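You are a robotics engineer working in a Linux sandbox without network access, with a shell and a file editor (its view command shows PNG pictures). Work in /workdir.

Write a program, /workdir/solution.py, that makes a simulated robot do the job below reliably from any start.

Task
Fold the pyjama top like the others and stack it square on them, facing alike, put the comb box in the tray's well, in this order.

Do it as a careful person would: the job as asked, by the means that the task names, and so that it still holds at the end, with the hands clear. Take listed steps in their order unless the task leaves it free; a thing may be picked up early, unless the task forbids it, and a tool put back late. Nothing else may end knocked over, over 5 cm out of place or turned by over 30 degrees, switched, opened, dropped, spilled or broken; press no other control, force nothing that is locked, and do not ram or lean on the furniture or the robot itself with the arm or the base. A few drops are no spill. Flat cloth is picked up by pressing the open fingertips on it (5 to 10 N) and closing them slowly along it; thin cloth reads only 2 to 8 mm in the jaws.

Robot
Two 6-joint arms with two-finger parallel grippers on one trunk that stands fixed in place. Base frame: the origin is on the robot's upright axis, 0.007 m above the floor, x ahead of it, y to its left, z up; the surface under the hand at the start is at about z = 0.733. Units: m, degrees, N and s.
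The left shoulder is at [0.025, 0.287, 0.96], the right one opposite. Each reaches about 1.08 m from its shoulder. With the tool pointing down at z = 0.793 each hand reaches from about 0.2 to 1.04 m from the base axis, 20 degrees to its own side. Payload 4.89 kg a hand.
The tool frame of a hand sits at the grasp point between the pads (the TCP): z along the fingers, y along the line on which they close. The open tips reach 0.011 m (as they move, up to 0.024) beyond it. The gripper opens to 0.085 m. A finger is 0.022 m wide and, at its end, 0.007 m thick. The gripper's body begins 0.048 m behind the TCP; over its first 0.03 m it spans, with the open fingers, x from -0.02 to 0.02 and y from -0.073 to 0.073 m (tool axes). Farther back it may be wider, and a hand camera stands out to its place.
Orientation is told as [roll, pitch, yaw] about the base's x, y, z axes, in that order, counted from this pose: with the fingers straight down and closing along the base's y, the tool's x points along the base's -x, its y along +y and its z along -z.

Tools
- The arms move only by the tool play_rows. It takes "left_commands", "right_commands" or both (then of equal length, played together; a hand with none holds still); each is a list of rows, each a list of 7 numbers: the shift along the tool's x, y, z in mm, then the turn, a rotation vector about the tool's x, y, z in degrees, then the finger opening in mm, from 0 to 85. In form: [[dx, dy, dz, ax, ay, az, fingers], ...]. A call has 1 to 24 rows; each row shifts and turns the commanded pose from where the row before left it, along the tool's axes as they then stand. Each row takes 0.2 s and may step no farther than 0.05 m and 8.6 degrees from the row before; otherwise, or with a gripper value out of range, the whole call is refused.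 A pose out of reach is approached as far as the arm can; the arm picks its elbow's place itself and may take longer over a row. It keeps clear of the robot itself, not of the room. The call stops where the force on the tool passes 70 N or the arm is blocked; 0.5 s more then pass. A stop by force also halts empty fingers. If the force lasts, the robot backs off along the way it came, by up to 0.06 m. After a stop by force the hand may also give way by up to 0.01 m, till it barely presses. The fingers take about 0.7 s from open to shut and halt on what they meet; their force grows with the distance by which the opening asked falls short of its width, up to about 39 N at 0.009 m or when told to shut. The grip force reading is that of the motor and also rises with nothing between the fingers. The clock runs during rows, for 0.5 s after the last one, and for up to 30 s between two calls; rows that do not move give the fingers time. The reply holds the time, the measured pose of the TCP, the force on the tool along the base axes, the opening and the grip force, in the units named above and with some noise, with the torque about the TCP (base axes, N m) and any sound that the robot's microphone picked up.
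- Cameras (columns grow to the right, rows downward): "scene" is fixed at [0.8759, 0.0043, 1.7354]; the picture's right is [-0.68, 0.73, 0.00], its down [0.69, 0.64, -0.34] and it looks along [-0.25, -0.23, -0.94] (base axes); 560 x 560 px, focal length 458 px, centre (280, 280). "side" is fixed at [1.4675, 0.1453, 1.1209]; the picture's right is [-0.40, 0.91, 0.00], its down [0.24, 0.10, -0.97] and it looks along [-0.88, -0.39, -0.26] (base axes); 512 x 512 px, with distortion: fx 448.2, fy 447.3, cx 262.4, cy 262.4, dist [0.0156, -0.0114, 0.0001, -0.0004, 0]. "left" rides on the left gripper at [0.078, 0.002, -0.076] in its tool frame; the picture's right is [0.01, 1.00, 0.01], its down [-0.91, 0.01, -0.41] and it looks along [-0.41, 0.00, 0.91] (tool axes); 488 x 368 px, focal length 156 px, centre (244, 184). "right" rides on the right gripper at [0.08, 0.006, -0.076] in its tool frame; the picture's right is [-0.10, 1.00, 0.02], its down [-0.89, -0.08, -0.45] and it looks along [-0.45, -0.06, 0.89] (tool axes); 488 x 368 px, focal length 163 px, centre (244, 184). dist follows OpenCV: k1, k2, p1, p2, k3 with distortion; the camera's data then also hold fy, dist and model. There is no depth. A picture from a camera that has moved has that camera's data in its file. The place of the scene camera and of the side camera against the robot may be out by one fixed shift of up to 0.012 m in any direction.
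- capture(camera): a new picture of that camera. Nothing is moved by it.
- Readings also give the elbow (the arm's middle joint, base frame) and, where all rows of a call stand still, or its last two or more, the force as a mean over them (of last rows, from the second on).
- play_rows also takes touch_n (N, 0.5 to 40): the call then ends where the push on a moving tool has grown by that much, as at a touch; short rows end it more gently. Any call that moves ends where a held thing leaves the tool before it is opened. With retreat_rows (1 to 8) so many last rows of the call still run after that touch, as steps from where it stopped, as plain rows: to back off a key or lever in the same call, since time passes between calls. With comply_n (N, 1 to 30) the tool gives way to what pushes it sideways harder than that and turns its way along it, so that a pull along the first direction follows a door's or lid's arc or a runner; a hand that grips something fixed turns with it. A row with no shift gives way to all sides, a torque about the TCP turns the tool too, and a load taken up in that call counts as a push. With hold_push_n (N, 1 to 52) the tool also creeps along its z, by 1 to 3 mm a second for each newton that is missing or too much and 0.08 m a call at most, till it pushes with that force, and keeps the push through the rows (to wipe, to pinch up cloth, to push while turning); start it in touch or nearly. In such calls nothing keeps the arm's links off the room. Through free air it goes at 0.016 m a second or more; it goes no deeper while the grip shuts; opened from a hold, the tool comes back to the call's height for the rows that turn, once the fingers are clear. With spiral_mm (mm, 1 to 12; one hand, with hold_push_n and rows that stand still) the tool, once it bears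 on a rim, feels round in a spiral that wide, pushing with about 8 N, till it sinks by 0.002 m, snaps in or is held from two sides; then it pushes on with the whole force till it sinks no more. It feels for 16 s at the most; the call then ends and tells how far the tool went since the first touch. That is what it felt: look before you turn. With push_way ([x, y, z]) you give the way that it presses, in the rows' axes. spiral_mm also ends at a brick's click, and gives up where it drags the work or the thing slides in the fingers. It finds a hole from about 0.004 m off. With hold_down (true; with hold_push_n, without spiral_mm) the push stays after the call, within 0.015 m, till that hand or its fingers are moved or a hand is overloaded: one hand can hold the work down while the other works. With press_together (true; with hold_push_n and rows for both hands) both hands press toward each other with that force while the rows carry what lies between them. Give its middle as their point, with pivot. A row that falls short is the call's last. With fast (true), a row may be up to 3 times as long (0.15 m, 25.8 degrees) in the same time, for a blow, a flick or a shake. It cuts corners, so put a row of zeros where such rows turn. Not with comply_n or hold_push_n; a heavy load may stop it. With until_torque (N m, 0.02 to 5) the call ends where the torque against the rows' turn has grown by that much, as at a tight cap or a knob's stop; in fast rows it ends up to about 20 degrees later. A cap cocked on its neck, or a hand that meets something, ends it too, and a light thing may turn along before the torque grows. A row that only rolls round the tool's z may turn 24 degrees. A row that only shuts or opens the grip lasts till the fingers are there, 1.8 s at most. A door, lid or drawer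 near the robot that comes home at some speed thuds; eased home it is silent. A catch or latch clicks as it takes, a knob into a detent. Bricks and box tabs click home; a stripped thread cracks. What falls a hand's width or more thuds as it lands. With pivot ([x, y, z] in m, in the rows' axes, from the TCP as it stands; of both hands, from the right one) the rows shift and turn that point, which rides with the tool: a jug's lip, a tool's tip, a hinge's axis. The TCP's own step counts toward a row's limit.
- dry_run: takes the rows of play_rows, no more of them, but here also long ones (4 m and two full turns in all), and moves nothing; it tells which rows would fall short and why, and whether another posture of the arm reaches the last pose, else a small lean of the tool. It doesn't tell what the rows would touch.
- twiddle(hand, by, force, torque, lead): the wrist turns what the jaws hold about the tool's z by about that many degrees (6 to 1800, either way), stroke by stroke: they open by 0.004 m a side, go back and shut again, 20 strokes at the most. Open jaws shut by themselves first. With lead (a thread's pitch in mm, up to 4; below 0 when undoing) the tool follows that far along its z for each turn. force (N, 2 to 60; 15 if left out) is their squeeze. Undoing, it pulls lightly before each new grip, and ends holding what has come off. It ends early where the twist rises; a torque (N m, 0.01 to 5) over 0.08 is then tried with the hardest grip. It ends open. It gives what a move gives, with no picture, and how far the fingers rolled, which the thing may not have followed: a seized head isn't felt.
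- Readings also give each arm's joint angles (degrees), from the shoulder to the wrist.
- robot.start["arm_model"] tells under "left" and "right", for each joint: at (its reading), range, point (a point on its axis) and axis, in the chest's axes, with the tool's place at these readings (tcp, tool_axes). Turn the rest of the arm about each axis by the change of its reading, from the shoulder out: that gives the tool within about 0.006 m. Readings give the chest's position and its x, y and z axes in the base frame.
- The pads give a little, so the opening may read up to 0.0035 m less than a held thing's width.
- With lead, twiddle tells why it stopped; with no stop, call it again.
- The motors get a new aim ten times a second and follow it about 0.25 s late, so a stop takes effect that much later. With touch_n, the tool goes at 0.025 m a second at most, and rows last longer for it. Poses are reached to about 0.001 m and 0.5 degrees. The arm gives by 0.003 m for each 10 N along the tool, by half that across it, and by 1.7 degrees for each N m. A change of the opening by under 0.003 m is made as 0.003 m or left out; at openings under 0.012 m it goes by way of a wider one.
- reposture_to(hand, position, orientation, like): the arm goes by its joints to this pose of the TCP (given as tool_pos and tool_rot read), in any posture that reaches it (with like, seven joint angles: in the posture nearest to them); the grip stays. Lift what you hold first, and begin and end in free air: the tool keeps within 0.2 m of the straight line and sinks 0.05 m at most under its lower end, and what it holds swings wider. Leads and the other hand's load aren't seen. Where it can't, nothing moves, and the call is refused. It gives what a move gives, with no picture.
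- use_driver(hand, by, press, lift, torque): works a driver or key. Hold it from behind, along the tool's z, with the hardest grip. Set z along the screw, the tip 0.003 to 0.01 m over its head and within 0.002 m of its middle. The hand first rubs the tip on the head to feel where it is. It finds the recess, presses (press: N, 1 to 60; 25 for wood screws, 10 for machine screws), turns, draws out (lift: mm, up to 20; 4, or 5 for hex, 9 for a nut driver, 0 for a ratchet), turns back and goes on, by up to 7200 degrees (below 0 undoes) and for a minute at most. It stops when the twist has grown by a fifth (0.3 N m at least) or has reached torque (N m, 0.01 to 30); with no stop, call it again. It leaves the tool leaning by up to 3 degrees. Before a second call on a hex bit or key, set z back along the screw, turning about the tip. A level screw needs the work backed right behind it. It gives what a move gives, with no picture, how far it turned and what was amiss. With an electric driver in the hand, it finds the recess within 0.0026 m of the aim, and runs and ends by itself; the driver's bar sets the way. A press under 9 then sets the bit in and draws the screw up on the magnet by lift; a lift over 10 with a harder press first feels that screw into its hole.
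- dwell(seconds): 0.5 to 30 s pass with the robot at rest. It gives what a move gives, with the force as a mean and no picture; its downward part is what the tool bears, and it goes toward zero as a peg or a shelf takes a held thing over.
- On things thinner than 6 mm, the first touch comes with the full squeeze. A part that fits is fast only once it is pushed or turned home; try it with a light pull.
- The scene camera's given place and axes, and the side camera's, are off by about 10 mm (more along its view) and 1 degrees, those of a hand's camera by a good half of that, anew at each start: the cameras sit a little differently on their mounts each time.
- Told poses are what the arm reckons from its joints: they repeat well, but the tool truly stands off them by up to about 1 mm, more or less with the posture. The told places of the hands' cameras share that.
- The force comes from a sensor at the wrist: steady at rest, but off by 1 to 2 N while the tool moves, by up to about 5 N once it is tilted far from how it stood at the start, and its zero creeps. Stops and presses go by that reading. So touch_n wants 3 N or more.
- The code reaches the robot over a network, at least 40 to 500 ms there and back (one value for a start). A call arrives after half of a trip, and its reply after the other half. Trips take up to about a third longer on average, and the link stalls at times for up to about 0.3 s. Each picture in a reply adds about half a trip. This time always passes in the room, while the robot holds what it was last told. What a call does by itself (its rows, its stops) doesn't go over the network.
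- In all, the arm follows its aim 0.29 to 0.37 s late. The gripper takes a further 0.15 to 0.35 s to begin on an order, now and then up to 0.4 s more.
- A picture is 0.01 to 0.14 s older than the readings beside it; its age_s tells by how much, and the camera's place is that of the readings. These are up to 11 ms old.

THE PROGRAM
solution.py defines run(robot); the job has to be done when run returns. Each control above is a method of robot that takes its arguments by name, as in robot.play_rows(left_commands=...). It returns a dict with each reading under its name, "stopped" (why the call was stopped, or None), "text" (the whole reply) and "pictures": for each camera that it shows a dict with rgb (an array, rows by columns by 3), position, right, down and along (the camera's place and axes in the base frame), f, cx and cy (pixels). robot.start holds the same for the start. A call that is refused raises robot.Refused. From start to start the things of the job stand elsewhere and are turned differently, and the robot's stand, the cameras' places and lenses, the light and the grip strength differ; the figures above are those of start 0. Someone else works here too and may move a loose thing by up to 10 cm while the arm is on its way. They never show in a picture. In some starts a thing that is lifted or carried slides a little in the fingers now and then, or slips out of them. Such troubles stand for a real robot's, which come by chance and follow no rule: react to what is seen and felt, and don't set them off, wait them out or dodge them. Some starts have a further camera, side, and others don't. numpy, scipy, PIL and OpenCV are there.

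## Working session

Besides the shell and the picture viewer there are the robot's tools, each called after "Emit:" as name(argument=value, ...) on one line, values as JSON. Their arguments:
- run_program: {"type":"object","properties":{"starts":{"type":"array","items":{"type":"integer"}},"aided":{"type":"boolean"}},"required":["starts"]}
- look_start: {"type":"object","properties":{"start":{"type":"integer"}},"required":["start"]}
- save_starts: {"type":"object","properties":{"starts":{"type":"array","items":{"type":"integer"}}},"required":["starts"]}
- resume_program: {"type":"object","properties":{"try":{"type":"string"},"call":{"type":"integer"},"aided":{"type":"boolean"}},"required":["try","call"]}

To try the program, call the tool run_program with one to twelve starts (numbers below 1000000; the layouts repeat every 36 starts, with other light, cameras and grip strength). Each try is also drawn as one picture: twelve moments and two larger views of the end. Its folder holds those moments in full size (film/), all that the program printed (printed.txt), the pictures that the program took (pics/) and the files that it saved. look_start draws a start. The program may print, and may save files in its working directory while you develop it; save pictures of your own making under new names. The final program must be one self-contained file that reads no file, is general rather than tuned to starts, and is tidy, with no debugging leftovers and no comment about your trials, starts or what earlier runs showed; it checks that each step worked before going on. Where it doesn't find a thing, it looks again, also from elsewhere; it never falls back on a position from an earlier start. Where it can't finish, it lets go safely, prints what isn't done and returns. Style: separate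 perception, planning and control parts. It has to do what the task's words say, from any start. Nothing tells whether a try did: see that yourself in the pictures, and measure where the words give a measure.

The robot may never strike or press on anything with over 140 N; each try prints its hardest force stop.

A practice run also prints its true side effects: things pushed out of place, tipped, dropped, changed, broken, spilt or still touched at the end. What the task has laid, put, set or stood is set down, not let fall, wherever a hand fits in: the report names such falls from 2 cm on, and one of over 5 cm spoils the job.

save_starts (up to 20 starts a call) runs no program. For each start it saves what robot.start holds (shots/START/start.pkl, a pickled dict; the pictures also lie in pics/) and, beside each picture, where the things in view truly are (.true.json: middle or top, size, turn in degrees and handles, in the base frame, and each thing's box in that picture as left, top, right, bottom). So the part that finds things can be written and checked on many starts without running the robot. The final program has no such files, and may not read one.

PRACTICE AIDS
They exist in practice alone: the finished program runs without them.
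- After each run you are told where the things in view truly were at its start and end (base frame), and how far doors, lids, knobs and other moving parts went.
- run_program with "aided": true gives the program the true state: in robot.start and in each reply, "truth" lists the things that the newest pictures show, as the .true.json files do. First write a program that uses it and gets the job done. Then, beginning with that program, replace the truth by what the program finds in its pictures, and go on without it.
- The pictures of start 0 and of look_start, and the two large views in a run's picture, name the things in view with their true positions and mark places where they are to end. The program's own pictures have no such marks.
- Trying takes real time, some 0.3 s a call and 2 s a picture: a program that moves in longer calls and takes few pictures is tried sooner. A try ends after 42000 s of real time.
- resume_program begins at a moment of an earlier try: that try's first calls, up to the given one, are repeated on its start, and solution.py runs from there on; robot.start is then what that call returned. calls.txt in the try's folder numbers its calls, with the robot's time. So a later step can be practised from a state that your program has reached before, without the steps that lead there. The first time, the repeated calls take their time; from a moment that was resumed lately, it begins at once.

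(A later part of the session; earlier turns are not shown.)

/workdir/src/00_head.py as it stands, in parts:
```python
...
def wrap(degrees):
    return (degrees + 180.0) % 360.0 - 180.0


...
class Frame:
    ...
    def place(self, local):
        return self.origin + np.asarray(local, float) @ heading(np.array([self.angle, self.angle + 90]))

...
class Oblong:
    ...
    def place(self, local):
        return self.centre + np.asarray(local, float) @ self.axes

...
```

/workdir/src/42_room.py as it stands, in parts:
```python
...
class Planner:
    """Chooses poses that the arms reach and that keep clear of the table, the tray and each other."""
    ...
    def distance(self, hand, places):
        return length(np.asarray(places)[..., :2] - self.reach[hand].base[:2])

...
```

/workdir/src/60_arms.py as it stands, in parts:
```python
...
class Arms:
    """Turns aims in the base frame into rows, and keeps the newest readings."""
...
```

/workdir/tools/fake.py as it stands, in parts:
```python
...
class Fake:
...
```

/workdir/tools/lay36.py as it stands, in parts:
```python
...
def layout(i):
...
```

```bash
cd /workdir && cat src/12_calib.py src/60_arms.py src/62_eyes.py; cat tools/lg.sh tools/pp.py; ls runs | tail -30; ls runs/016_start21 runs/016_start21/film
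```

```text
# =====================================================================================
# Perception: the table, and the hand cameras' errors from its grain
# =====================================================================================

def find_table(views, z):
    """The table's top: the oblong whose edges, brighter inside, fall on the same lines in all views."""
    grid = Grid((1.0, 0.0), (1.5, 2.2), 0.005)
    places = grid.places()
    slope, weight = np.zeros(places.shape), np.full(places.shape[:2], 0.1)
    for view in views:
        rgb, seen = view.plan(grid, z)
        trust = grow(seen, -2) / (1 + (length(places - view.pos[:2]) / (view.pos[2] - z)) ** 2)
        slope += trust[..., None] * np.stack(np.gradient(blur(np.log(rgb.sum(-1)), 0.7))[::-1], -1).clip(-0.15, 0.15)
        weight += trust
    slope /= weight[..., None]
    places, slope = places[length(slope) > 0.03], slope[length(slope) > 0.03]

    def sides(way, usual):
        profile = np.bincount(np.round(places @ way / grid.step).astype(int) + 500, slope @ way, 1000)
        return max((np.max(score := profile[:-n] - profile[n:]), (np.argmax(score) - 500 + n / 2) * grid.step,
                    n * grid.step) for n in range(int(0.92 * usual / grid.step), int(1.08 * usual / grid.step)))

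    fits = {angle: np.array([sides(heading(angle), TABLE_SIZE[0]), sides(heading(angle + 90), TABLE_SIZE[1])])
            for angle in np.arange(-30, 30, 0.4)}
    angle = max(fits, key=lambda angle: fits[angle][:, 0].sum())
    return Oblong(fits[angle][:, 1] @ heading(np.array([angle, angle + 90])), angle, fits[angle][:, 2], z)


def _grain(view, grid, z):
    """A map of the bare table's grain, and where it is sharp enough to be matched."""
    rgb, seen = view.plan(grid, z)
    seen &= length(grid.places() - view.pos[:2]) < 1.4 * (view.pos[2] - z)
    share = blur(rgb / wood(rgb, seen), 1.5)
    bare = grow(seen & (share.mean(-1) > 0.7) & (np.ptp(share, axis=-1) < 0.13), -5)
    light = np.log(rgb.sum(-1))
    return blur(light, 0.8) - blur(light, 4.0), bare


def _match_patch(one, other, cell, half, search):
    """Where a patch of one map lies in the other, and a matrix that weighs how sure that is in each direction."""
    cut = lambda image, r: image[cell[1] - r:cell[1] + r + 1, cell[0] - r:cell[0] + r + 1]
    fit = cv2.matchTemplate(cut(other, half + search), cut(one, half), cv2.TM_CCOEFF_NORMED)
    _, best, _, (u, v) = cv2.minMaxLoc(fit)
    if best < 0.65 or not (0 < u < 2 * search and 0 < v < 2 * search):
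        return None
    peak = fit[v - 1:v + 2, u - 1:u + 2].astype(float)
    slope = np.array([peak[1, 2] - peak[1, 0], peak[2, 1] - peak[0, 1]]) / 2
    twist = (peak[0, 2] + peak[2, 0] - peak[0, 0] - peak[2, 2]) / 4
    bend = np.array([[2 * best - peak[1, 0] - peak[1, 2], twist], [twist, 2 * best - peak[0, 1] - peak[2, 1]]])
    if np.linalg.eigvalsh(bend)[0] < 0.004:
        return None
    return cell + np.array([u, v]) - search + np.linalg.solve(bend, slope), np.linalg.cholesky(bend / (1.02 - best)).T


def match_grain(views, z):
    """For each pair of views: the pixels in both that show the same spots of the table, and their weights."""
    grid, half, search = Grid((0.85, 0.0), (1.0, 1.6), 0.002), 16, 16
    maps = [_grain(view, grid, z) for view in views]
    rim = half + search
    cells = np.mgrid[rim:grid.columns - rim:24, rim:grid.rows - rim:24].reshape(2, -1).T
    usable = [ndimage.minimum_filter(bare, 2 * half + 1)[cells[:, 1], cells[:, 0]] for _, bare in maps]
    pairs = []
    for i, j in combinations(range(len(views)), 2):
        found = [(cell, *match) for cell in cells[usable[i] & usable[j]]
                 if (match := _match_patch(maps[i][0], maps[j][0], cell, half, search))]
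        if len(found) >= 4:
            here, there, weights = map(np.array, zip(*found))
            pairs.append((i, j, views[i].project(at(grid.place(here), z)),
                          views[j].project(at(grid.place(there), z)), weights))
    return pairs


def calibrate(views, hands, z, doubt):
    """Each hand camera's error and the table's height (known to within doubt) that make the views agree."""
    pairs = match_grain(views, z)
    usual = np.array([0.006] * 3 + [0.01] * 3)
    unpack = lambda x: (dict(zip(HANDS, x[:12].reshape(2, 6) * usual)), z + x[12] * doubt)

    def misses(x):
        errors, height = unpack(x)
        for view, hand in zip(views, hands):
            view.correct(errors[hand])
        return np.concatenate([np.zeros((0, 2))] + [
            np.einsum("nij,nj->ni", weights, views[i].cast(here, height) - views[j].cast(there, height))
            for i, j, here, there, weights in pairs]) / 0.001

    x = np.zeros(13)
    for tolerance in (20.0, 6.0, 2.0, 1.0, 0.6):
        trust = 1 / (1 + (length(misses(x))[:, None] / tolerance) ** 2)
        x = optimize.least_squares(lambda x: np.r_[(misses(x) * trust).ravel(), x], x, max_nfev=4).x
    DBG(n=len(trust), good=int((length(misses(x)) < 0.8).sum()), med=np.median(length(misses(x))))
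    return unpack(x)


# =====================================================================================
# Control: arms and cameras
# =====================================================================================

class Trouble(Exception):
    """A step that did not work."""


class Arms:
    """Turns aims in the base frame into rows, and keeps the newest readings."""

    STEP, TURN, ROLL, ROWS = 0.048, 8.3, 23.0, 24

    def __init__(self, robot):
        self.robot = robot
        self.reading = robot.start
        self.reach = {h: Reach(robot.start["arm_model"][h], np.array(robot.start["chest position"])) for h in HANDS}
        self.opening = {h: 0.0 if self.width(h) < 0.015 else min(85.0, 1000 * self.width(h)) for h in HANDS}

    def pos(self, hand):
        return np.array(self.reading[hand + "_tool_pos"], float)

    def axes(self, hand):
        return Rotation.from_euler("xyz", self.reading[hand + "_tool_rot"], degrees=True).as_matrix() * [-1, 1, -1]

    def pose(self, hand):
        return Aim(self.pos(hand), self.axes(hand))

    def yaw(self, hand):
        return self.reach[hand].yaw(self.pose(hand))

    def force(self, hand):
        return np.array(self.reading[hand + "_contact_force"], float)

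    def width(self, hand):
        return self.reading[hand + "_grip_width"]

    def _leg(self, hand, old, new, count):
        """Poses along a straight leg, rolling the way that keeps the last joint inside its range."""
        reach = self.reach[hand]
        rolls = [reach.roll(aim.pos, aim.axes) for aim in (old, new)]
        poses = []
        for part in np.arange(1, count + 1) / count:
            mix = lambda a, b: a + (b - a) * part
            pos = mix(old.pos, new.pos)
            axes = reach.rolled(pos, unit(mix(old.axes[:, 2], new.axes[:, 2])), mix(*rolls))
            poses.append(Aim(pos, axes, mix(old.opening, new.opening)))
        return poses

    @staticmethod
    def _rows(old, poses):
        rows = []
        for new in poses:
            turn = Rotation.from_matrix(old.axes.T @ new.axes).as_rotvec(degrees=True)
            rows.append([*(1000 * old.axes.T @ (new.pos - old.pos)), *turn, new.opening])
            old = new
        return np.round(rows, 3)

    def preview(self, legs):
        """Some of the poses of both hands on their way through these legs."""
        now = {h: replace(self.pose(h), opening=0.0) for h in HANDS}
        for leg in legs:
            goal = {h: replace(leg.get(h, now[h]), opening=0.0) for h in HANDS}
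            yield from (dict(zip(HANDS, aims)) for aims in zip(*(self._leg(h, now[h], goal[h], 6) for h in HANDS)))
            now = goal

    def move(self, *legs, **options):
        """Go through the legs: each a dict of an Aim for each hand that moves, and perhaps its least "rows".

        Gives the reason if the hands did not get to the end.
        """
        hands = [h for h in HANDS if any(h in leg for leg in legs)]
        now = {h: Aim(self.pos(h), self.axes(h), self.opening[h]) for h in hands}
        scale = 3.0 if options.get("fast") else 1.0
        rows = {h: [] for h in hands}
        for leg in legs:
            goal = {h: replace(now[h], **{k: v for k, v in vars(leg.get(h, Aim())).items() if v is not None})
                    for h in hands}
            count = leg.get("rows", 1)
            while True:
                part = {h: self._rows(now[h], self._leg(h, now[h], goal[h], count)) for h in hands}
                excess = max(max(length(r[:, :3]).max() / (1000 * self.STEP), length(r[:, 3:6]).max() / self.TURN)
                             for r in part.values()) / scale
                if excess <= 1.0:
                    break
                count = max(count + 1, int(count * excess))
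            for h in hands:
                rows[h] += part[h].tolist()
            now = goal
        for first in range(0, len(rows[hands[0]]), self.ROWS):
            call = {h + "_commands": rows[h][first:first + self.ROWS] for h in hands}
            self.reading = self.robot.play_rows(**call, **options)
            SAY(self)
            for h in hands:
                self.opening[h] = call[h + "_commands"][-1][6]
            if self.reading["stopped"] or "out of reach" in self.reading["text"]:
                return self.reading["stopped"] or "a pose was out of reach"
        return None

    def wait(self, seconds):
        self.reading = self.robot.dwell(seconds=seconds)




class Eyes:
    """Takes pictures with the hands' cameras, corrected for how these sit on their mounts."""

    SURVEY = ((0.46, 18, 0, 0.25), (0.30, 10, 100, 0.3), (0.30, 10, -100, 0.3), (0.22, 0, 0, 0.3))

    def __init__(self, arms):
        self.arms = arms
        self.errors = {hand: np.zeros(6) for hand in HANDS}
        self.table = None

    def view(self, hand):
        view = View(self.arms.robot.capture(camera=hand)["pictures"][hand]).correct(self.errors[hand])
        view.hide_fingers(self.arms.pos(hand), self.arms.axes(hand), self.arms.width(hand))
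        other = HANDS[hand == "left"]
        for middle, radius in zip(*self.arms.reach[other].body(self.arms.pose(other), self.arms.width(other))):
            if (middle - view.pos) @ view.axes[:, 2] > 0.08:
                view.hide(middle + (radius + 0.006) * np.array(list(product((-1, 1), repeat=3))))
        return view.learn_colours(self.table) if self.table else view

    def survey(self):
        """Look at the table from several sides, and learn the cameras' errors and the table's place from that."""
        views = [self.view(hand) for hand in HANDS]
        for distance, lean, roll, aside in self.SURVEY:
            leg = {}
            for hand, side in zip(HANDS, (1, -1)):
                target = np.array([0.8, side * aside, TABLE_HEIGHT])
                axes = self.arms.reach[hand].leaning(target, lean, roll)
                leg[hand] = Aim(target - distance * axes[:, 2], axes, 85)
            self.arms.move(leg, fast=True)
            views += [self.view(hand) for hand in HANDS]
        self.errors, z = calibrate(views, HANDS * (len(views) // 2), TABLE_HEIGHT, 0.01)
        self.table = find_table(views, z)
        return [view.learn_colours(self.table) for view in views]
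#!/bin/bash
sed -e 's/stop=None//' -e 's/stopped in row/row/' -e 's/the force on the tool changed by as much as was asked.*as the tool got/TOUCH/' -e 's/, /,/g' -e 's/\([0-9]\.[0-9][0-9][0-9]\)[0-9]\([],]\)/\1\2/g' -e 's/  */ /g' /workdir/runs/$1/log.txt
# pp.py run [cols] [first]: all pictures of a run, middle part
from lib import *
fs=sorted(glob.glob(f'/workdir/runs/{sys.argv[1]}/pics/*.png'))[int(sys.argv[3]) if len(sys.argv)>3 else 0:]
c=int(sys.argv[2]) if len(sys.argv)>2 else 4
ims=[cv2.resize(cv2.imread(f)[14:334,84:404],(1880//c,)*2,interpolation=cv2.INTER_CUBIC) for f in fs]
cv2.imwrite('../view/a.png',mont(ims,c,None,[f[-13:] for f in fs]))
010_start62
010_start63
010_start64
010_start67
011_start0
011_start2
011_start21
011_start26
011_start27
011_start28
011_start5
011_start6
011_start7
011_start9
012_start28
013_start0
013_start11
013_start17
013_start2
013_start21
013_start26
013_start27
013_start28
013_start5
013_start6
013_start7
013_start9
014_start21
015_start21
016_start21
runs/016_start21:
calls.txt
film
film.png
k01_look.pkl
k02_look.pkl
k03_look.pkl
k04_look.pkl
k05_look.pkl
k06_look.pkl
k07_look.pkl
k08_look.pkl
k09_look.pkl
k10_look.pkl
k11_pile.pkl
log.txt
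pics
printed.txt
solution.py

runs/016_start21/film:
00_71s.png
01_82s.png
02_96s.png
03_108s.png
04_121s.png
05_137s.png
06_157s.png
07_175s.png
08_197s.png
09_220s.png
10_245s.png
11_259s.png
```

```bash
cd /workdir && tools/lg.sh 016_start21 | tail -32 | cut -c1-230; tail -45 runs/016_start21/calls.txt | cut -c1-120; cd tools && ls ../runs/016_start21/pics && python pp.py 016_start21 3 7
```

```text
 561 #62 t=199.1 l:[0.864,0.261,0.994][0.0,5.0,-2.0] F[0.5,-0.1,0.3] w0.0851 g0.2 r:[0.609,-0.419,1.023][0.2,-9.9,-14.1] F[0.9,-0.6,-0.5] w0.0255 g0.0
 562 keep 8 look open [0.61]
 563 #64 t=201.6 l:[0.839,0.106,0.856][0.0,0.1,-9.9] F[0.0,0.6,0.4] w0.0304 g0.1 r:[0.609,-0.419,1.023][-0.1,-10.2,-13.9] F[0.6,0.0,0.0] w0.0255 g0.1
 569 #65 t=203.2 l:[0.839,0.106,0.770][0.1,0.0,-10.0] F[-0.9,0.5,6.7] w0.0304 g0.9 r:[0.609,-0.419,1.023][-0.1,-10.2,-13.9] F[1.0,0.0,0.6] w0.0255 g0.1
 582 #66 t=205.2 l:[0.842,0.120,0.770][-0.1,-0.3,-9.9] F[-0.2,-1.4,6.6] w0.0024 g34.2 r:[0.609,-0.419,1.023][-0.1,-10.2,-13.9] F[1.1,-0.3,0.4] w0.0255 g0.1
 608 #67 t=208.7 l:[0.861,0.246,0.774][-39.8,-0.1,-10.2] F[0.9,0.9,-0.5] w0.0024 g33.8 r:[0.609,-0.419,1.023][-0.1,-10.2,-13.9] F[1.0,0.1,0.1] w0.0255 g0.2
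 620 #68 t=211.3 l:[0.867,0.270,0.878][-40.0,0.2,-9.7] F[1.0,0.9,-1.5] w0.0205 g0.0 r:[0.609,-0.419,1.023][-0.2,-10.2,-13.9] F[0.8,-0.1,0.4] w0.0255 g0.0
 621 #69 t=214.2 l:[0.865,0.260,0.995][-0.3,4.9,-1.8] F[0.0,0.2,0.1] w0.0851 g0.0 r:[0.609,-0.421,1.023][0.2,-9.8,-14.0] F[0.3,0.5,-0.2] w0.0255 g0.0
 622 keep 9 look open [0.54]
 622 drag 0.15 [-0.002 0. ] [0.372 0. ]
 623 #71 t=216.2 l:[0.640,0.296,0.858][-0.1,-0.3,79.8] F[0.5,0.7,0.8] w0.0304 g0.1 r:[0.609,-0.419,1.023][-0.1,-10.1,-14.5] F[1.2,-0.3,-0.1] w0.0255 g0.1
 627 #72 t=217.8 l:[0.641,0.293,0.768][0.1,0.1,79.9] F[-0.6,0.9,5.7] w0.0304 g0.3 r:[0.609,-0.419,1.023][-0.1,-10.1,-14.5] F[0.7,-0.8,0.2] w0.0255 g0.1
 640 #73 t=219.8 l:[0.656,0.291,0.769][0.2,-0.2,79.9] F[-1.1,1.6,6.0] w0.0033 g3.6 r:[0.609,-0.419,1.023][-0.1,-10.1,-14.5] F[0.8,-0.7,0.0] w0.0255 g0.0
 665 #74 t=224.2 l:[0.831,0.262,0.786][25.2,-2.0,80.1] F[-0.7,-0.1,0.9] w0.0024 g33.7 r:[0.609,-0.419,1.023][-0.1,-10.1,-14.5] F[0.9,0.1,0.1] w0.0255 g0.1
 675 #75 t=226.8 l:[0.815,0.259,0.895][25.1,-2.0,80.5] F[0.0,0.0,0.0] w0.0209 g0.0 r:[0.609,-0.419,1.023][-0.1,-10.1,-14.5] F[0.8,-0.3,0.1] w0.0255 g0.1
 676 #76 t=228.4 l:[0.822,0.272,0.99][0.0,10.3,-1.1] F[-0.1,0.1,-0.7] w0.0851 g0.1 r:[0.609,-0.419,1.023][-0.1,-10.1,-14.0] F[1.0,0.1,0.3] w0.0255 g0.0
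 676 keep 10 look open [0.31]
 677 #78 t=230.7 l:[0.625,0.277,0.893][-60.1,0.1,89.2] F[-0.7,1.7,1.5] w0.0851 g0.1 r:[0.609,-0.420,1.022][0.3,-9.7,-14.0] F[1.0,-0.8,0.4] w0.0255 g0.0
 678 #79 t=231.7 l:[0.624,0.278,0.792][-60.1,0.1,89.2] F[-0.2,1.3,1.6] w0.0851 g0.1 r:[0.610,-0.421,1.022][0.3,-9.7,-14.0] F[0.6,-0.8,0.0] w0.026 g0.0
 679 #81 t=232.9 l:[0.623,0.278,0.893][-60.0,0.1,89.2] F[-0.9,1.5,1.5] w0.0851 g0.0 r:[0.609,-0.420,1.023][0.3,-9.6,-14.0] F[0.9,0.2,0.5] w0.0255 g0.0
 679 [-0.104 0. ] [0.107 0. ]
 681 #82 t=235.3 l:[0.609,0.420,1.023][0.1,-10.3,14.2] F[-0.1,0.6,0.1] w0.0851 g0.1 r:[0.67,0.294,0.856][-0.2,-9.7,80.0] F[0.1,-1.0,-0.7] w0.0552 g0.0
 686 #83 t=236.9 l:[0.609,0.420,1.023][0.1,-10.3,14.3] F[-0.1,0.5,0.4] w0.0851 g0.0 r:[0.672,0.297,0.769][-0.2,-9.9,80.0] F[0.8,-0.9,0.7] w0.0552 g0.6
 707 #84 t=239.3 l:[0.608,0.420,1.024][0.1,-10.3,14.3] F[0.0,0.7,0.4] w0.0851 g0.0 r:[0.699,0.293,0.771][0.0,-10.2,79.9] F[-2.5,-0.4,6.1] w0.0044 g33.5
 750 #85 t=244.9 l:[0.609,0.42,1.023][0.1,-10.3,14.3] F[0.2,0.6,0.4] w0.0851 g0.0 r:[0.871,-0.047,1.035][11.8,-19.5,-46.0] F[0.8,0.5,1.2] w0.004 g33.8
 797 #86 t=249.7 l:[0.609,0.419,1.023][0.1,-10.3,14.3] F[0.3,0.7,0.4] w0.0851 g0.0 r:[0.810,-0.159,0.810][50.1,-6.7,-91.6] F[1.5,0.5,2.0] w0.004 g34.2
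 814 #87 t=253.2 l:[0.609,0.419,1.023][0.1,-10.3,14.3] F[0.1,0.8,0.7] w0.0851 g0.1 r:[0.778,-0.156,0.911][50.9,-6.3,-91.6] F[0.3,-0.3,1.1] w0.0224 g0.0
 815 #88 t=255.1 l:[0.609,0.419,1.023][0.0,-9.9,14.3] F[0.0,0.7,0.7] w0.0851 g0.1 r:[0.891,-0.149,0.967][0.0,-9.8,9.3] F[0.1,-0.9,-0.5] w0.0851 g0.0
 816 keep 11 pile open [0.29]
 817 #90 t=257.1 l:[0.61,0.419,1.023][0.0,-9.8,13.8] F[-0.2,0.4,0.2] w0.0851 g0.0 r:[0.765,-0.169,0.924][-60.0,-0.2,99.0] F[0.2,-0.3,0.3] w0.0851 g0.0
 818 #91 t=258.1 l:[0.610,0.419,1.023][0.0,-9.9,13.8] F[0.3,1.1,0.2] w0.0851 g0.0 r:[0.764,-0.169,0.823][-60.1,-0.2,99.1] F[-0.2,-0.8,0.6] w0.0851 g0.0
 819 #93 t=259.3 l:[0.609,0.42,1.023][0.0,-9.8,13.8] F[0.1,0.3,0.4] w0.0851 g0.0 r:[0.765,-0.170,0.922][-60.0,-0.2,99.1] F[0.5,-1.2,1.4] w0.0851 g0.0
90 174.7 s capture
91 176.2 s play_rows
92 177.8 s play_rows
93 179.8 s play_rows
94 182.4 s play_rows
95 185.0 s play_rows
96 186.6 s play_rows
97 186.7 s capture
98 188.3 s play_rows
99 189.8 s play_rows
100 191.8 s play_rows
101 194.4 s play_rows
102 197.0 s play_rows
103 199.1 s play_rows
104 199.2 s capture
105 201.6 s play_rows
106 203.2 s play_rows
107 205.2 s play_rows
108 208.7 s play_rows
109 211.3 s play_rows
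110 214.2 s play_rows
111 214.3 s capture
112 216.2 s play_rows
113 217.8 s play_rows
114 219.8 s play_rows
115 224.2 s play_rows
116 226.8 s play_rows
117 228.4 s play_rows
118 228.5 s capture
119 230.7 s play_rows
120 231.7 s play_rows
121 231.8 s capture
122 232.9 s play_rows
123 235.3 s play_rows
124 236.9 s play_rows
125 239.3 s play_rows
126 244.9 s play_rows
127 249.7 s play_rows
128 253.2 s play_rows
129 255.1 s play_rows
130 255.2 s capture
131 257.1 s play_rows
132 258.1 s play_rows
133 258.2 s capture
134 259.3 s play_rows
053_left.json
053_left.png
055_left.json
055_left.png
072_left.json
072_left.png
074_left.json
074_left.png
090_left.json
090_left.png
092_left.json
092_left.png
107_left.json
107_left.png
116_left.json
116_left.png
124_left.json
124_left.png
132_left.json
132_left.png
140_left.json
140_left.png
148_left.json
148_left.png
152_left.json
152_left.png
162_right.json
162_right.png
166_right.json
166_right.png
```

View /workdir/view/a.png

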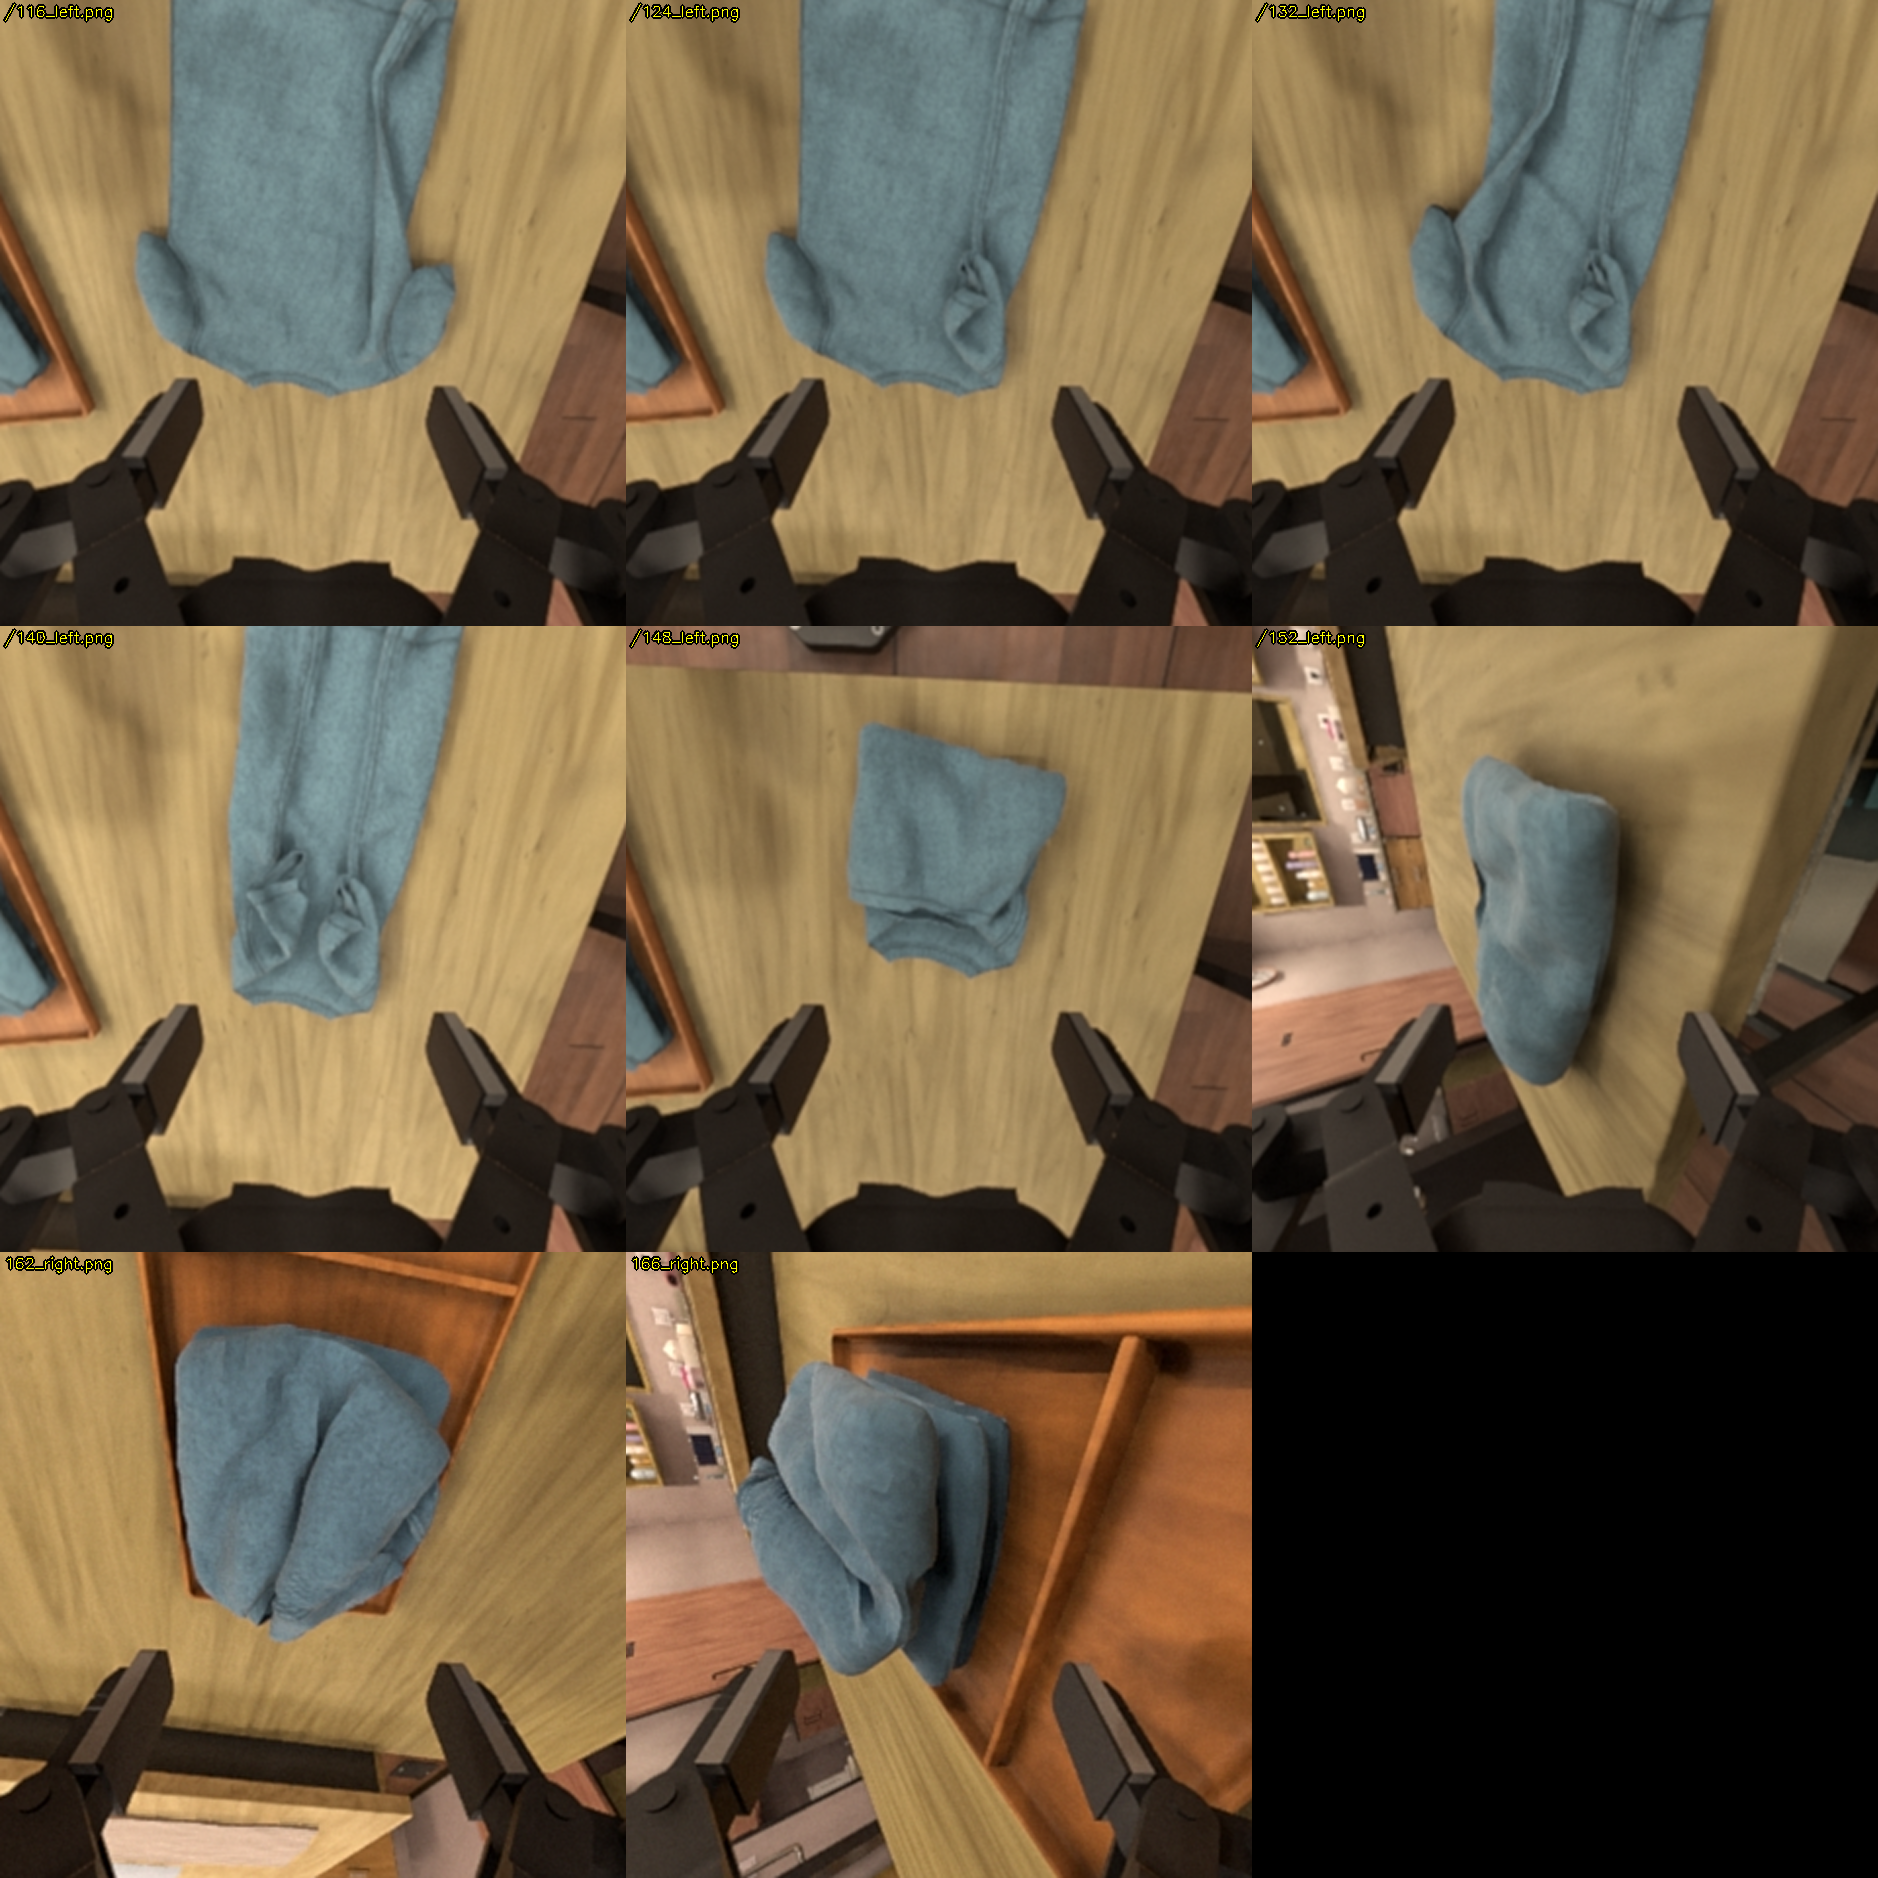

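View /workdir/runs/016_start21/film.png

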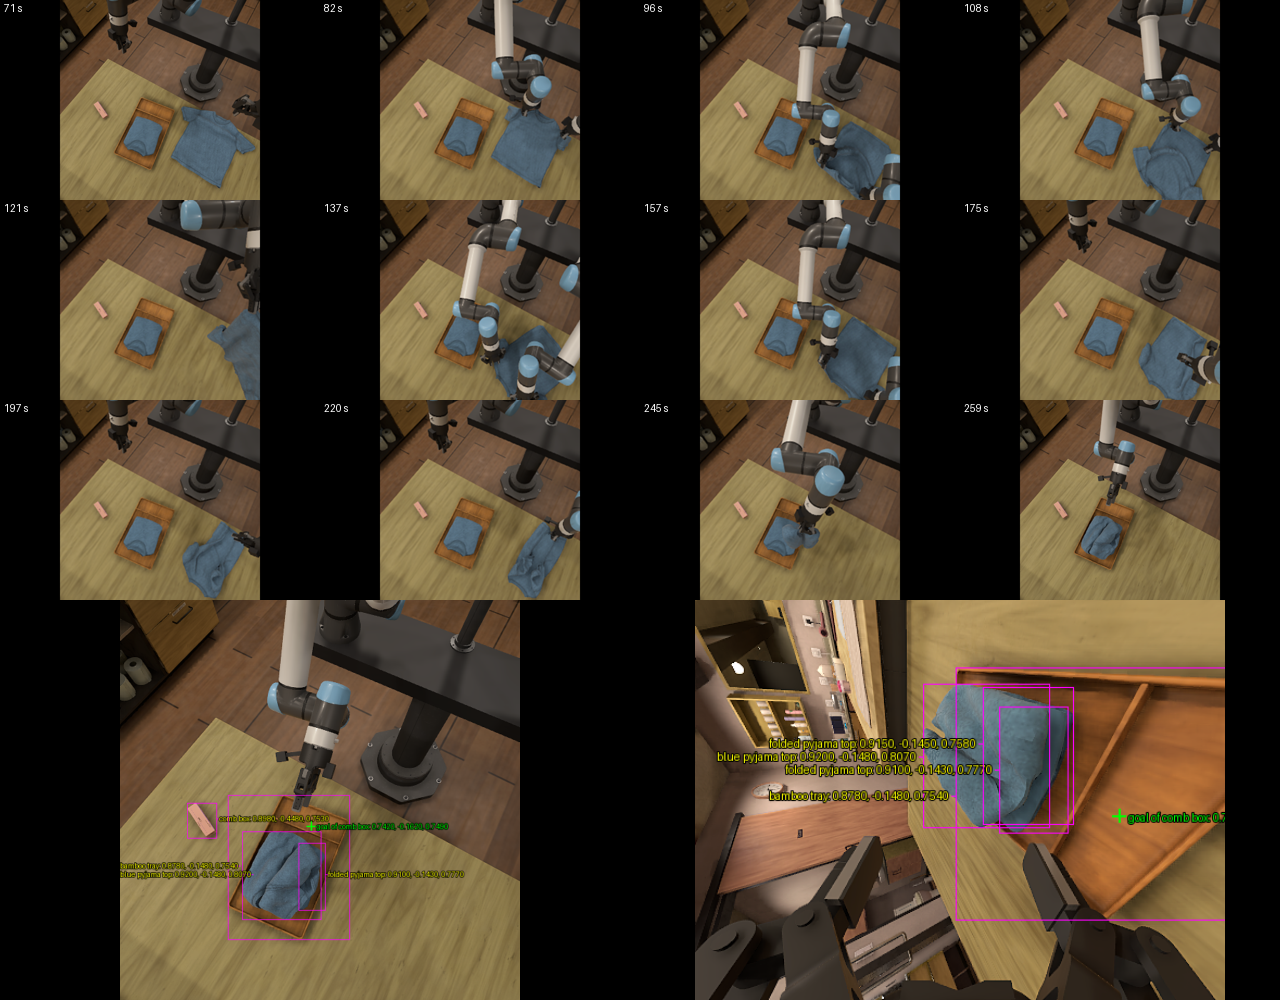

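```bash
cd /workdir/tools && cat lib.py lay36.py fake.py f2.py | cut -c1-220; cat ../mk.sh; ./lg.sh 015_start21 | cut -c1-90 | grep -n "keep\|drag"; cat ../runs/015_start21/calls.txt | awk '/capture/' | tail -12; ls ../runs/015_start21/pics/*.png
```

```text
import glob,pickle,json,sys,time,os
import numpy as np, cv2
from mont import mont
from common import truth, load
np.set_printoptions(precision=3,suppress=True,linewidth=200)
def DBG(*a,**k): print(*a,k)
def LOG(*a): print(*a)
def SHOW(*a,**k): pass
for _f in sorted(glob.glob('/workdir/src/*.py')): exec(compile(open(_f).read(),_f,'exec'))
def survey(d):
    d='/workdir/runs/'+d; s=pickle.load(open(d+'/start.pkl','rb')); views=[];hands=[]
    for h in HANDS:
        R=Rotation.from_euler("xyz", s[h + "_tool_rot"], degrees=True).as_matrix() * [-1, 1, -1]; p=np.array(s[h+'_tool_pos'])
        v0=View(s['pictures'][h]); lp=v0.axes.T@(p-v0.pos); lR=v0.axes.T@R
        for f in sorted(glob.glob(d+f'/pics/*_{h}.png'))[:5]:
            v=View(load(f)); v.hide_fingers(v.pos+v.axes@lp,v.axes@lR,.085); views.append(v); hands.append(h)
    return views,hands
def bgr(rgb): return np.ascontiguousarray(np.clip(rgb,0,255).astype('u1')[...,::-1])
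def up(im): return np.ascontiguousarray(np.swapaxes(im,0,1)[::-1,::-1])
def poly(im,g,pts,c,closed=True): cv2.polylines(im,[np.round(16*g.cell(pts)).astype('i4')],closed,c,1,cv2.LINE_AA,4)
S10=[38,41,47,53,57,60,62,63,64,67]
def _obj(x):
    if isinstance(x,tuple):
        o=object.__new__(globals()[x[0]]); o.__dict__.update(x[1] if x[0]=='View' else _obj(x[1]))
        if x[0]=='View': o.rgb=o.rgb.astype('f4')
        return o
    if isinstance(x,list): return [_obj(y) for y in x]
    if isinstance(x,dict): return {k:_obj(v) for k,v in x.items()}
    return x
def kept(f): return _obj(pickle.load(open(f,'rb')))
def rundirs(p): return sorted([d for q in p.split(',') for d in glob.glob('/workdir/runs/'+q)],key=lambda d:(d.split('_')[0],int(d.split('start')[-1])))
def top_truth(k): return next((x for x in k.get('truth') or [] if x['name']=='blue pyjama top'),None)
def dot(im,g,p,c,r=3,t=-1): cv2.circle(im,tuple(np.round(g.cell(np.array(p))).astype(int).tolist()),r,c,t)
from fake import *
def layout(i):
    T=pickle.load(open('/workdir/tools/tables.pkl','rb'))[i]; t=truth(i); a=np.degrees(T['ang'])
    tab=Oblong(Frame(np.zeros(2),a).place((T['front']+.41,T['left']-.6)),a,np.array([.82,1.2]),T['z'])
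    w=t["tray's well"]; ang=w['yaw']+90; F=Frame(np.array(w['top'][:2]),ang)
    rim=Oblong(F.place((.136,0)),ang,np.array([.35,w['size'][0]+.015]),tab.z+.02)
    well=Oblong(F.origin,ang,np.array(w['size'][::-1]),tab.z+.02)
    pile=Oblong(F.place((.171,0)),ang,np.array([.184,.165]),tab.z+.042)
    c=t['comb box']; box=Oblong(np.array(c['centre'][:2]),c['yaw'],np.array(c['size'][:2]),tab.z+.018)
    return tab,Tray(rim,well,pile),box
if __name__=='__main__':
  ims=[];lab=[]
  for i in range(36):
    tab,tray,box=layout(i); P=Planner(Arms(Fake()).reach,tab,tray,box)
    O=Grid(tab.centre,tab.size,.01,tab.angle).places().reshape(-1,1,2); out=dotted(Pattern.OUTLINE,.05); res=[]
    g=Grid((.85,.1),(.8,1.4),.0045); im=np.zeros((g.rows,g.columns,3),'u1')
    for o in(tab,tray.rim,tray.pile,box): poly(im,g,o.corners(),(255,255,255))
    for name,angs,sr,c in(('A',range(-60,31,5),(.33,-.10),(0,255,0)),('C',range(120,211,5),(0.0,.10),(0,128,255))):
        best=(9,)
        for a in angs:
            f=Frame(O,a); ok=P.room(f.place(out)).min(1)>.012
            d=np.maximum(P.distance('right',f.place([sr]))[:,0],P.distance('left',f.place([(sr[0],-sr[1])]))[:,0])+9*~ok
            j=d.argmin()
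            if d[j]<best[0]: best=(d[j],a,O[j,0])
        f=Frame(best[2],best[1]); poly(im,g,f.place(Pattern.OUTLINE),c)
        res.append(f"{name}{best[0]:.2f} {wrap(2*(best[1]-bearing(P.reach['left'].outward(f.place((.19,0))))))/2:.0f}")
    ims.append(up(im)); lab.append(f"{i} "+' '.join(res))
  cv2.imwrite('../view/a.png',mont(ims,6,None,lab))
# kinematic stand-in for the robot, to catch slips in the code before a run
from lib import *
import lib
S0=pickle.load(open('/workdir/shots/0/start.pkl','rb'))
class Fake:
    class Refused(Exception): pass
    def __init__(s):
        s.start=dict(S0); s.r=dict(S0,text='',stopped=None); s.rows=0; s.reach={h:Reach(S0['arm_model'][h],np.array(S0['chest position'])) for h in HANDS}; s.bad=[]
    def play_rows(s,**k):
        A={h:Aim(np.array(s.r[h+'_tool_pos']),Rotation.from_euler("xyz", s.r[h + "_tool_rot"], degrees=True).as_matrix() * [-1, 1, -1]) for h in HANDS}
        hs=[h for h in HANDS if h+'_commands' in k]; n=len(k[hs[0]+'_commands']); s.rows+=n
        for i in range(n):
            for h in hs:
                r=np.array(k[h+'_commands'][i]); a=A[h]
                if 'touch_n' in k and len(hs)==2: r[:6]*=17/n/max(length(r[:3]),1)
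                A[h]=a=Aim(a.pos+a.axes@r[:3]/1000,a.axes@Rotation.from_rotvec(r[3:6],degrees=True).as_matrix())
                s.r[h+'_grip_width']=max(r[6]/1000,.002)
                if s.reach[h].slack(a.pos,a.axes[:,2])<0: s.bad.append(('reach',h,a.pos))
                if abs(s.reach[h].roll(a.pos,a.axes))>174: s.bad.append(('roll',h,a.pos))
            (one, r1), (other, r2) = (s.reach[h].body(A[h]) for h in HANDS); d=(length(one[:, None] - other) - r1[:, None] - r2).min()
            if d<.02: s.bad.append(('meet',round(d,3),A['left'].pos,A['right'].pos))
        for h in HANDS: s.r[h+'_tool_pos']=A[h].pos.tolist(); s.r[h+'_tool_rot']=Rotation.from_matrix(A[h].axes*[-1,1,-1]).as_euler('xyz',degrees=True).tolist()
        return dict(s.r)
    def dwell(s,**k): return dict(s.r)
lib.SAY=lambda a:None
if __name__=='__main__':
    lib.DBG=lib.LOG=lambda *a,**k:None
    PAT=Pattern()
    for d in rundirs(sys.argv[1]):
        S=kept(glob.glob(d+'/k*_survey.pkl')[0]); tab,tray=S['table'],S['tray']
        for f in sorted(glob.glob(d+'/k*_look.pkl')):
            R=Fake(); arms=Arms(R); P=Planner(arms.reach,tab,tray); H=Hands(arms,P); t=time.time()
            s,_=find_top(kept(f)['views'],tab,tray); lie=PAT.fits(s)[0]; H.fly({'left':P.viewpoint('left',s.centre,.45)})
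            hg=Spreader(P).choose(lie,None); t1=time.time(); w=H.hang_and_lay(hg); H.fly({'left':P.viewpoint('left',w.frame.place((.18,0)),.45)})
            print(f.split('start')[1][:6],'%.2f'%lie.score,hg.name,w.frame.origin,w.frame.angle,R.rows,'%.1f %.1f'%(t1-t,time.time()-t1),len(R.bad),R.bad[:1])
from fake import *
lib.PEEK=lambda h:None
PAT=Pattern()
for st,k in((21,'04'),(11,'11'),(5,'08'),(17,'08'),(0,'07'),(9,'08'),(11,'13'),(21,'07'),(27,'07'),(6,'11'),(2,'08')):
    d=f'/workdir/runs/013_start{st}'
    S=kept(d+'/k01_survey.pkl'); tab,tray=S['table'],S['tray']
    R=Fake(); arms=Arms(R); P=Planner(arms.reach,tab,tray); H=Hands(arms,P); F=Folder(P); t=time.time()
    s,_=find_top(kept(d+f'/k{k}_look.pkl')['views'],tab,tray); l0=PAT.fits(s)[0]; lie=l0.centred(); f=lie.frame
    print(st,l0.frame.local(f.origin),round(f.angle-l0.frame.angle,1),lie.collar(),'true neck',f.local(top_truth(kept(d+f'/k{k}_look.pkl'))['neck']))
    def do(n,x):
        if x is None: print('   ',n,'NONE',end=''); return
        H.stroke(x); print('   ',n,x.hand[0],x.aims[-1].axes[:,2].round(1),end='')
    for side in (1,-1):
        crease=Frame(f.place((0,side*.08)),f.angle+90*side)
        do('hem',F.fold(f.place(lie.edge((.05,0),(0,side))),crease,.012))
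        do('slv',F.fold(s.extreme(heading(f.angle+105*side),f.place((.26,side*.2)),.02).place,crease,.016))
    hem,neck=lie.edge((.1,0),(-1,0)),lie.edge((.25,0),(1,0))
    up=P.distance('left',f.place(neck))<P.distance('left',f.place(hem))
    near,far=(neck,hem) if up else (hem,neck)
    crease=Frame(f.place((hem+neck)/2),f.angle+(0 if up else 180))
    drag=np.clip(P.distance('left',f.place(far))-.8,0,.15)
    do('half',F.fold(f.place(near),crease,.024,drag))
    do('move',F.transfer(Frame(crease.place((drag,0)),crease.angle+180),.18,up,tray.pile))
    print('\n   ',R.rows,round(time.time()-t,1),R.bad[:2])
#!/bin/bash
# dev build: mk.sh [experiment]
cd /workdir; cat src/*.py exp/dev.py $1 > solution.py; python3 -m py_compile solution.py && wc -l solution.py
2: 1 keep 1 look open [0.94]
15: 173 keep 2 look open [0.95]
23: 227 keep 3 look open [0.83]
30: 286 keep 4 look open [0.74]
37: 350 keep 5 look open [0.61]
44: 414 keep 6 look open [0.58]
45: 414 drag 0.0762 [0.002 0. ] [0.372 0. ]
52: 479 keep 7 look open [0.35]
16 19.6 s capture
27 43.5 s capture
39 70.1 s capture
41 71.4 s capture
43 72.6 s capture
55 101.2 s capture
62 114.7 s capture
69 127.2 s capture
76 140.0 s capture
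83 152.6 s capture
90 167.4 s capture
93 170.4 s capture
../runs/015_start21/pics/053_left.png
../runs/015_start21/pics/055_left.png
../runs/015_start21/pics/072_left.png
../runs/015_start21/pics/081_left.png
../runs/015_start21/pics/090_left.png
../runs/015_start21/pics/098_left.png
../runs/015_start21/pics/107_left.png
../runs/015_start21/pics/115_left.png
../runs/015_start21/pics/118_left.png
```

```bash
cd /workdir/tools && cat > st1.py <<'E'
from lay36 import *
for i in range(36):
    tab,tray,box=layout(i); P=Planner(Arms(Fake()).reach,tab,tray,box); p=tray.pile
    print(i,p.centre.round(2),round(wrap(p.angle)),'far L %.2f R %.2f | near L %.2f R %.2f'%tuple(P.distance(h,p.place((x,y))) for x in(.07,-.07) for h,y in(('left',.055),('right',-.055))), 'edge %.2f'%(tab.centre[0]-.41))
E
python st1.py; python pp.py 015_start21 4 2
```

```text
0 [ 0.89 -0.25] -5 far L 1.10 R 0.90 | near L 0.98 R 0.77 edge 0.58
1 [ 0.87 -0.32] -2 far L 1.12 R 0.88 | near L 1.01 R 0.74 edge 0.55
2 [ 0.96 -0.22] -42 far L 1.18 R 0.92 | near L 1.04 R 0.83 edge 0.63
3 [ 0.92 -0.28] -28 far L 1.17 R 0.90 | near L 1.03 R 0.78 edge 0.61
4 [ 0.92 -0.22] 12 far L 1.08 R 0.95 | near L 0.98 R 0.81 edge 0.59
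5 [ 0.81 -0.4 ] -12 far L 1.14 R 0.81 | near L 1.03 R 0.67 edge 0.55
6 [ 0.93 -0.14] 12 far L 1.05 R 0.98 | near L 0.95 R 0.84 edge 0.60
7 [ 0.88 -0.25] 3 far L 1.07 R 0.90 | near L 0.97 R 0.76 edge 0.59
8 [ 0.89 -0.17] 4 far L 1.04 R 0.92 | near L 0.93 R 0.78 edge 0.56
9 [ 0.92 -0.27] -19 far L 1.15 R 0.91 | near L 1.02 R 0.79 edge 0.57
10 [ 0.87 -0.25] 8 far L 1.06 R 0.89 | near L 0.96 R 0.75 edge 0.57
11 [ 0.87 -0.43] -18 far L 1.22 R 0.87 | near L 1.09 R 0.73 edge 0.54
12 [ 0.9  -0.08] 15 far L 0.99 R 0.97 | near L 0.89 R 0.83 edge 0.57
13 [ 0.98 -0.1 ] 2 far L 1.09 R 1.03 | near L 0.97 R 0.89 edge 0.59
14 [ 0.94 -0.17] 8 far L 1.08 R 0.98 | near L 0.97 R 0.84 edge 0.61
15 [ 0.81 -0.4 ] -11 far L 1.14 R 0.81 | near L 1.03 R 0.68 edge 0.52
16 [ 0.81 -0.42] -14 far L 1.15 R 0.81 | near L 1.03 R 0.67 edge 0.54
17 [ 0.97 -0.2 ] 5 far L 1.12 R 1.00 | near L 1.01 R 0.86 edge 0.62
18 [ 0.87 -0.18] -4 far L 1.05 R 0.90 | near L 0.93 R 0.76 edge 0.57
19 [ 0.8  -0.36] -17 far L 1.12 R 0.79 | near L 0.99 R 0.66 edge 0.55
20 [ 0.93 -0.05] 4 far L 1.02 R 0.99 | near L 0.90 R 0.86 edge 0.57
21 [ 0.91 -0.14] 6 far L 1.04 R 0.96 | near L 0.93 R 0.82 edge 0.60
22 [ 0.95 -0.28] -8 far L 1.17 R 0.95 | near L 1.04 R 0.82 edge 0.61
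23 [ 0.98 -0.12] 31 far L 1.05 R 1.05 | near L 0.98 R 0.91 edge 0.61
24 [ 0.79 -0.41] -15 far L 1.14 R 0.78 | near L 1.02 R 0.65 edge 0.54
25 [ 0.92 -0.2 ] 0 far L 1.09 R 0.94 | near L 0.97 R 0.81 edge 0.65
26 [ 0.92 -0.09] 24 far L 1.00 R 0.99 | near L 0.91 R 0.85 edge 0.59
27 [ 0.92 -0.2 ] -47 far L 1.14 R 0.88 | near L 1.00 R 0.81 edge 0.63
28 [ 0.96 -0.  ] -1 far L 1.04 R 1.03 | near L 0.91 R 0.90 edge 0.55
29 [ 0.86 -0.13] -13 far L 1.01 R 0.88 | near L 0.88 R 0.76 edge 0.57
30 [ 0.92 -0.15] -3 far L 1.07 R 0.95 | near L 0.94 R 0.82 edge 0.61
31 [0.89 0.  ] 3 far L 0.96 R 0.98 | near L 0.84 R 0.84 edge 0.56
32 [ 0.91 -0.07] -11 far L 1.03 R 0.95 | near L 0.90 R 0.83 edge 0.58
33 [ 0.88 -0.17] 7 far L 1.03 R 0.92 | near L 0.93 R 0.78 edge 0.57
34 [ 0.93 -0.1 ] 22 far L 1.02 R 1.00 | near L 0.93 R 0.86 edge 0.57
35 [ 0.87 -0.07] 8 far L 0.97 R 0.93 | near L 0.85 R 0.80 edge 0.58
```

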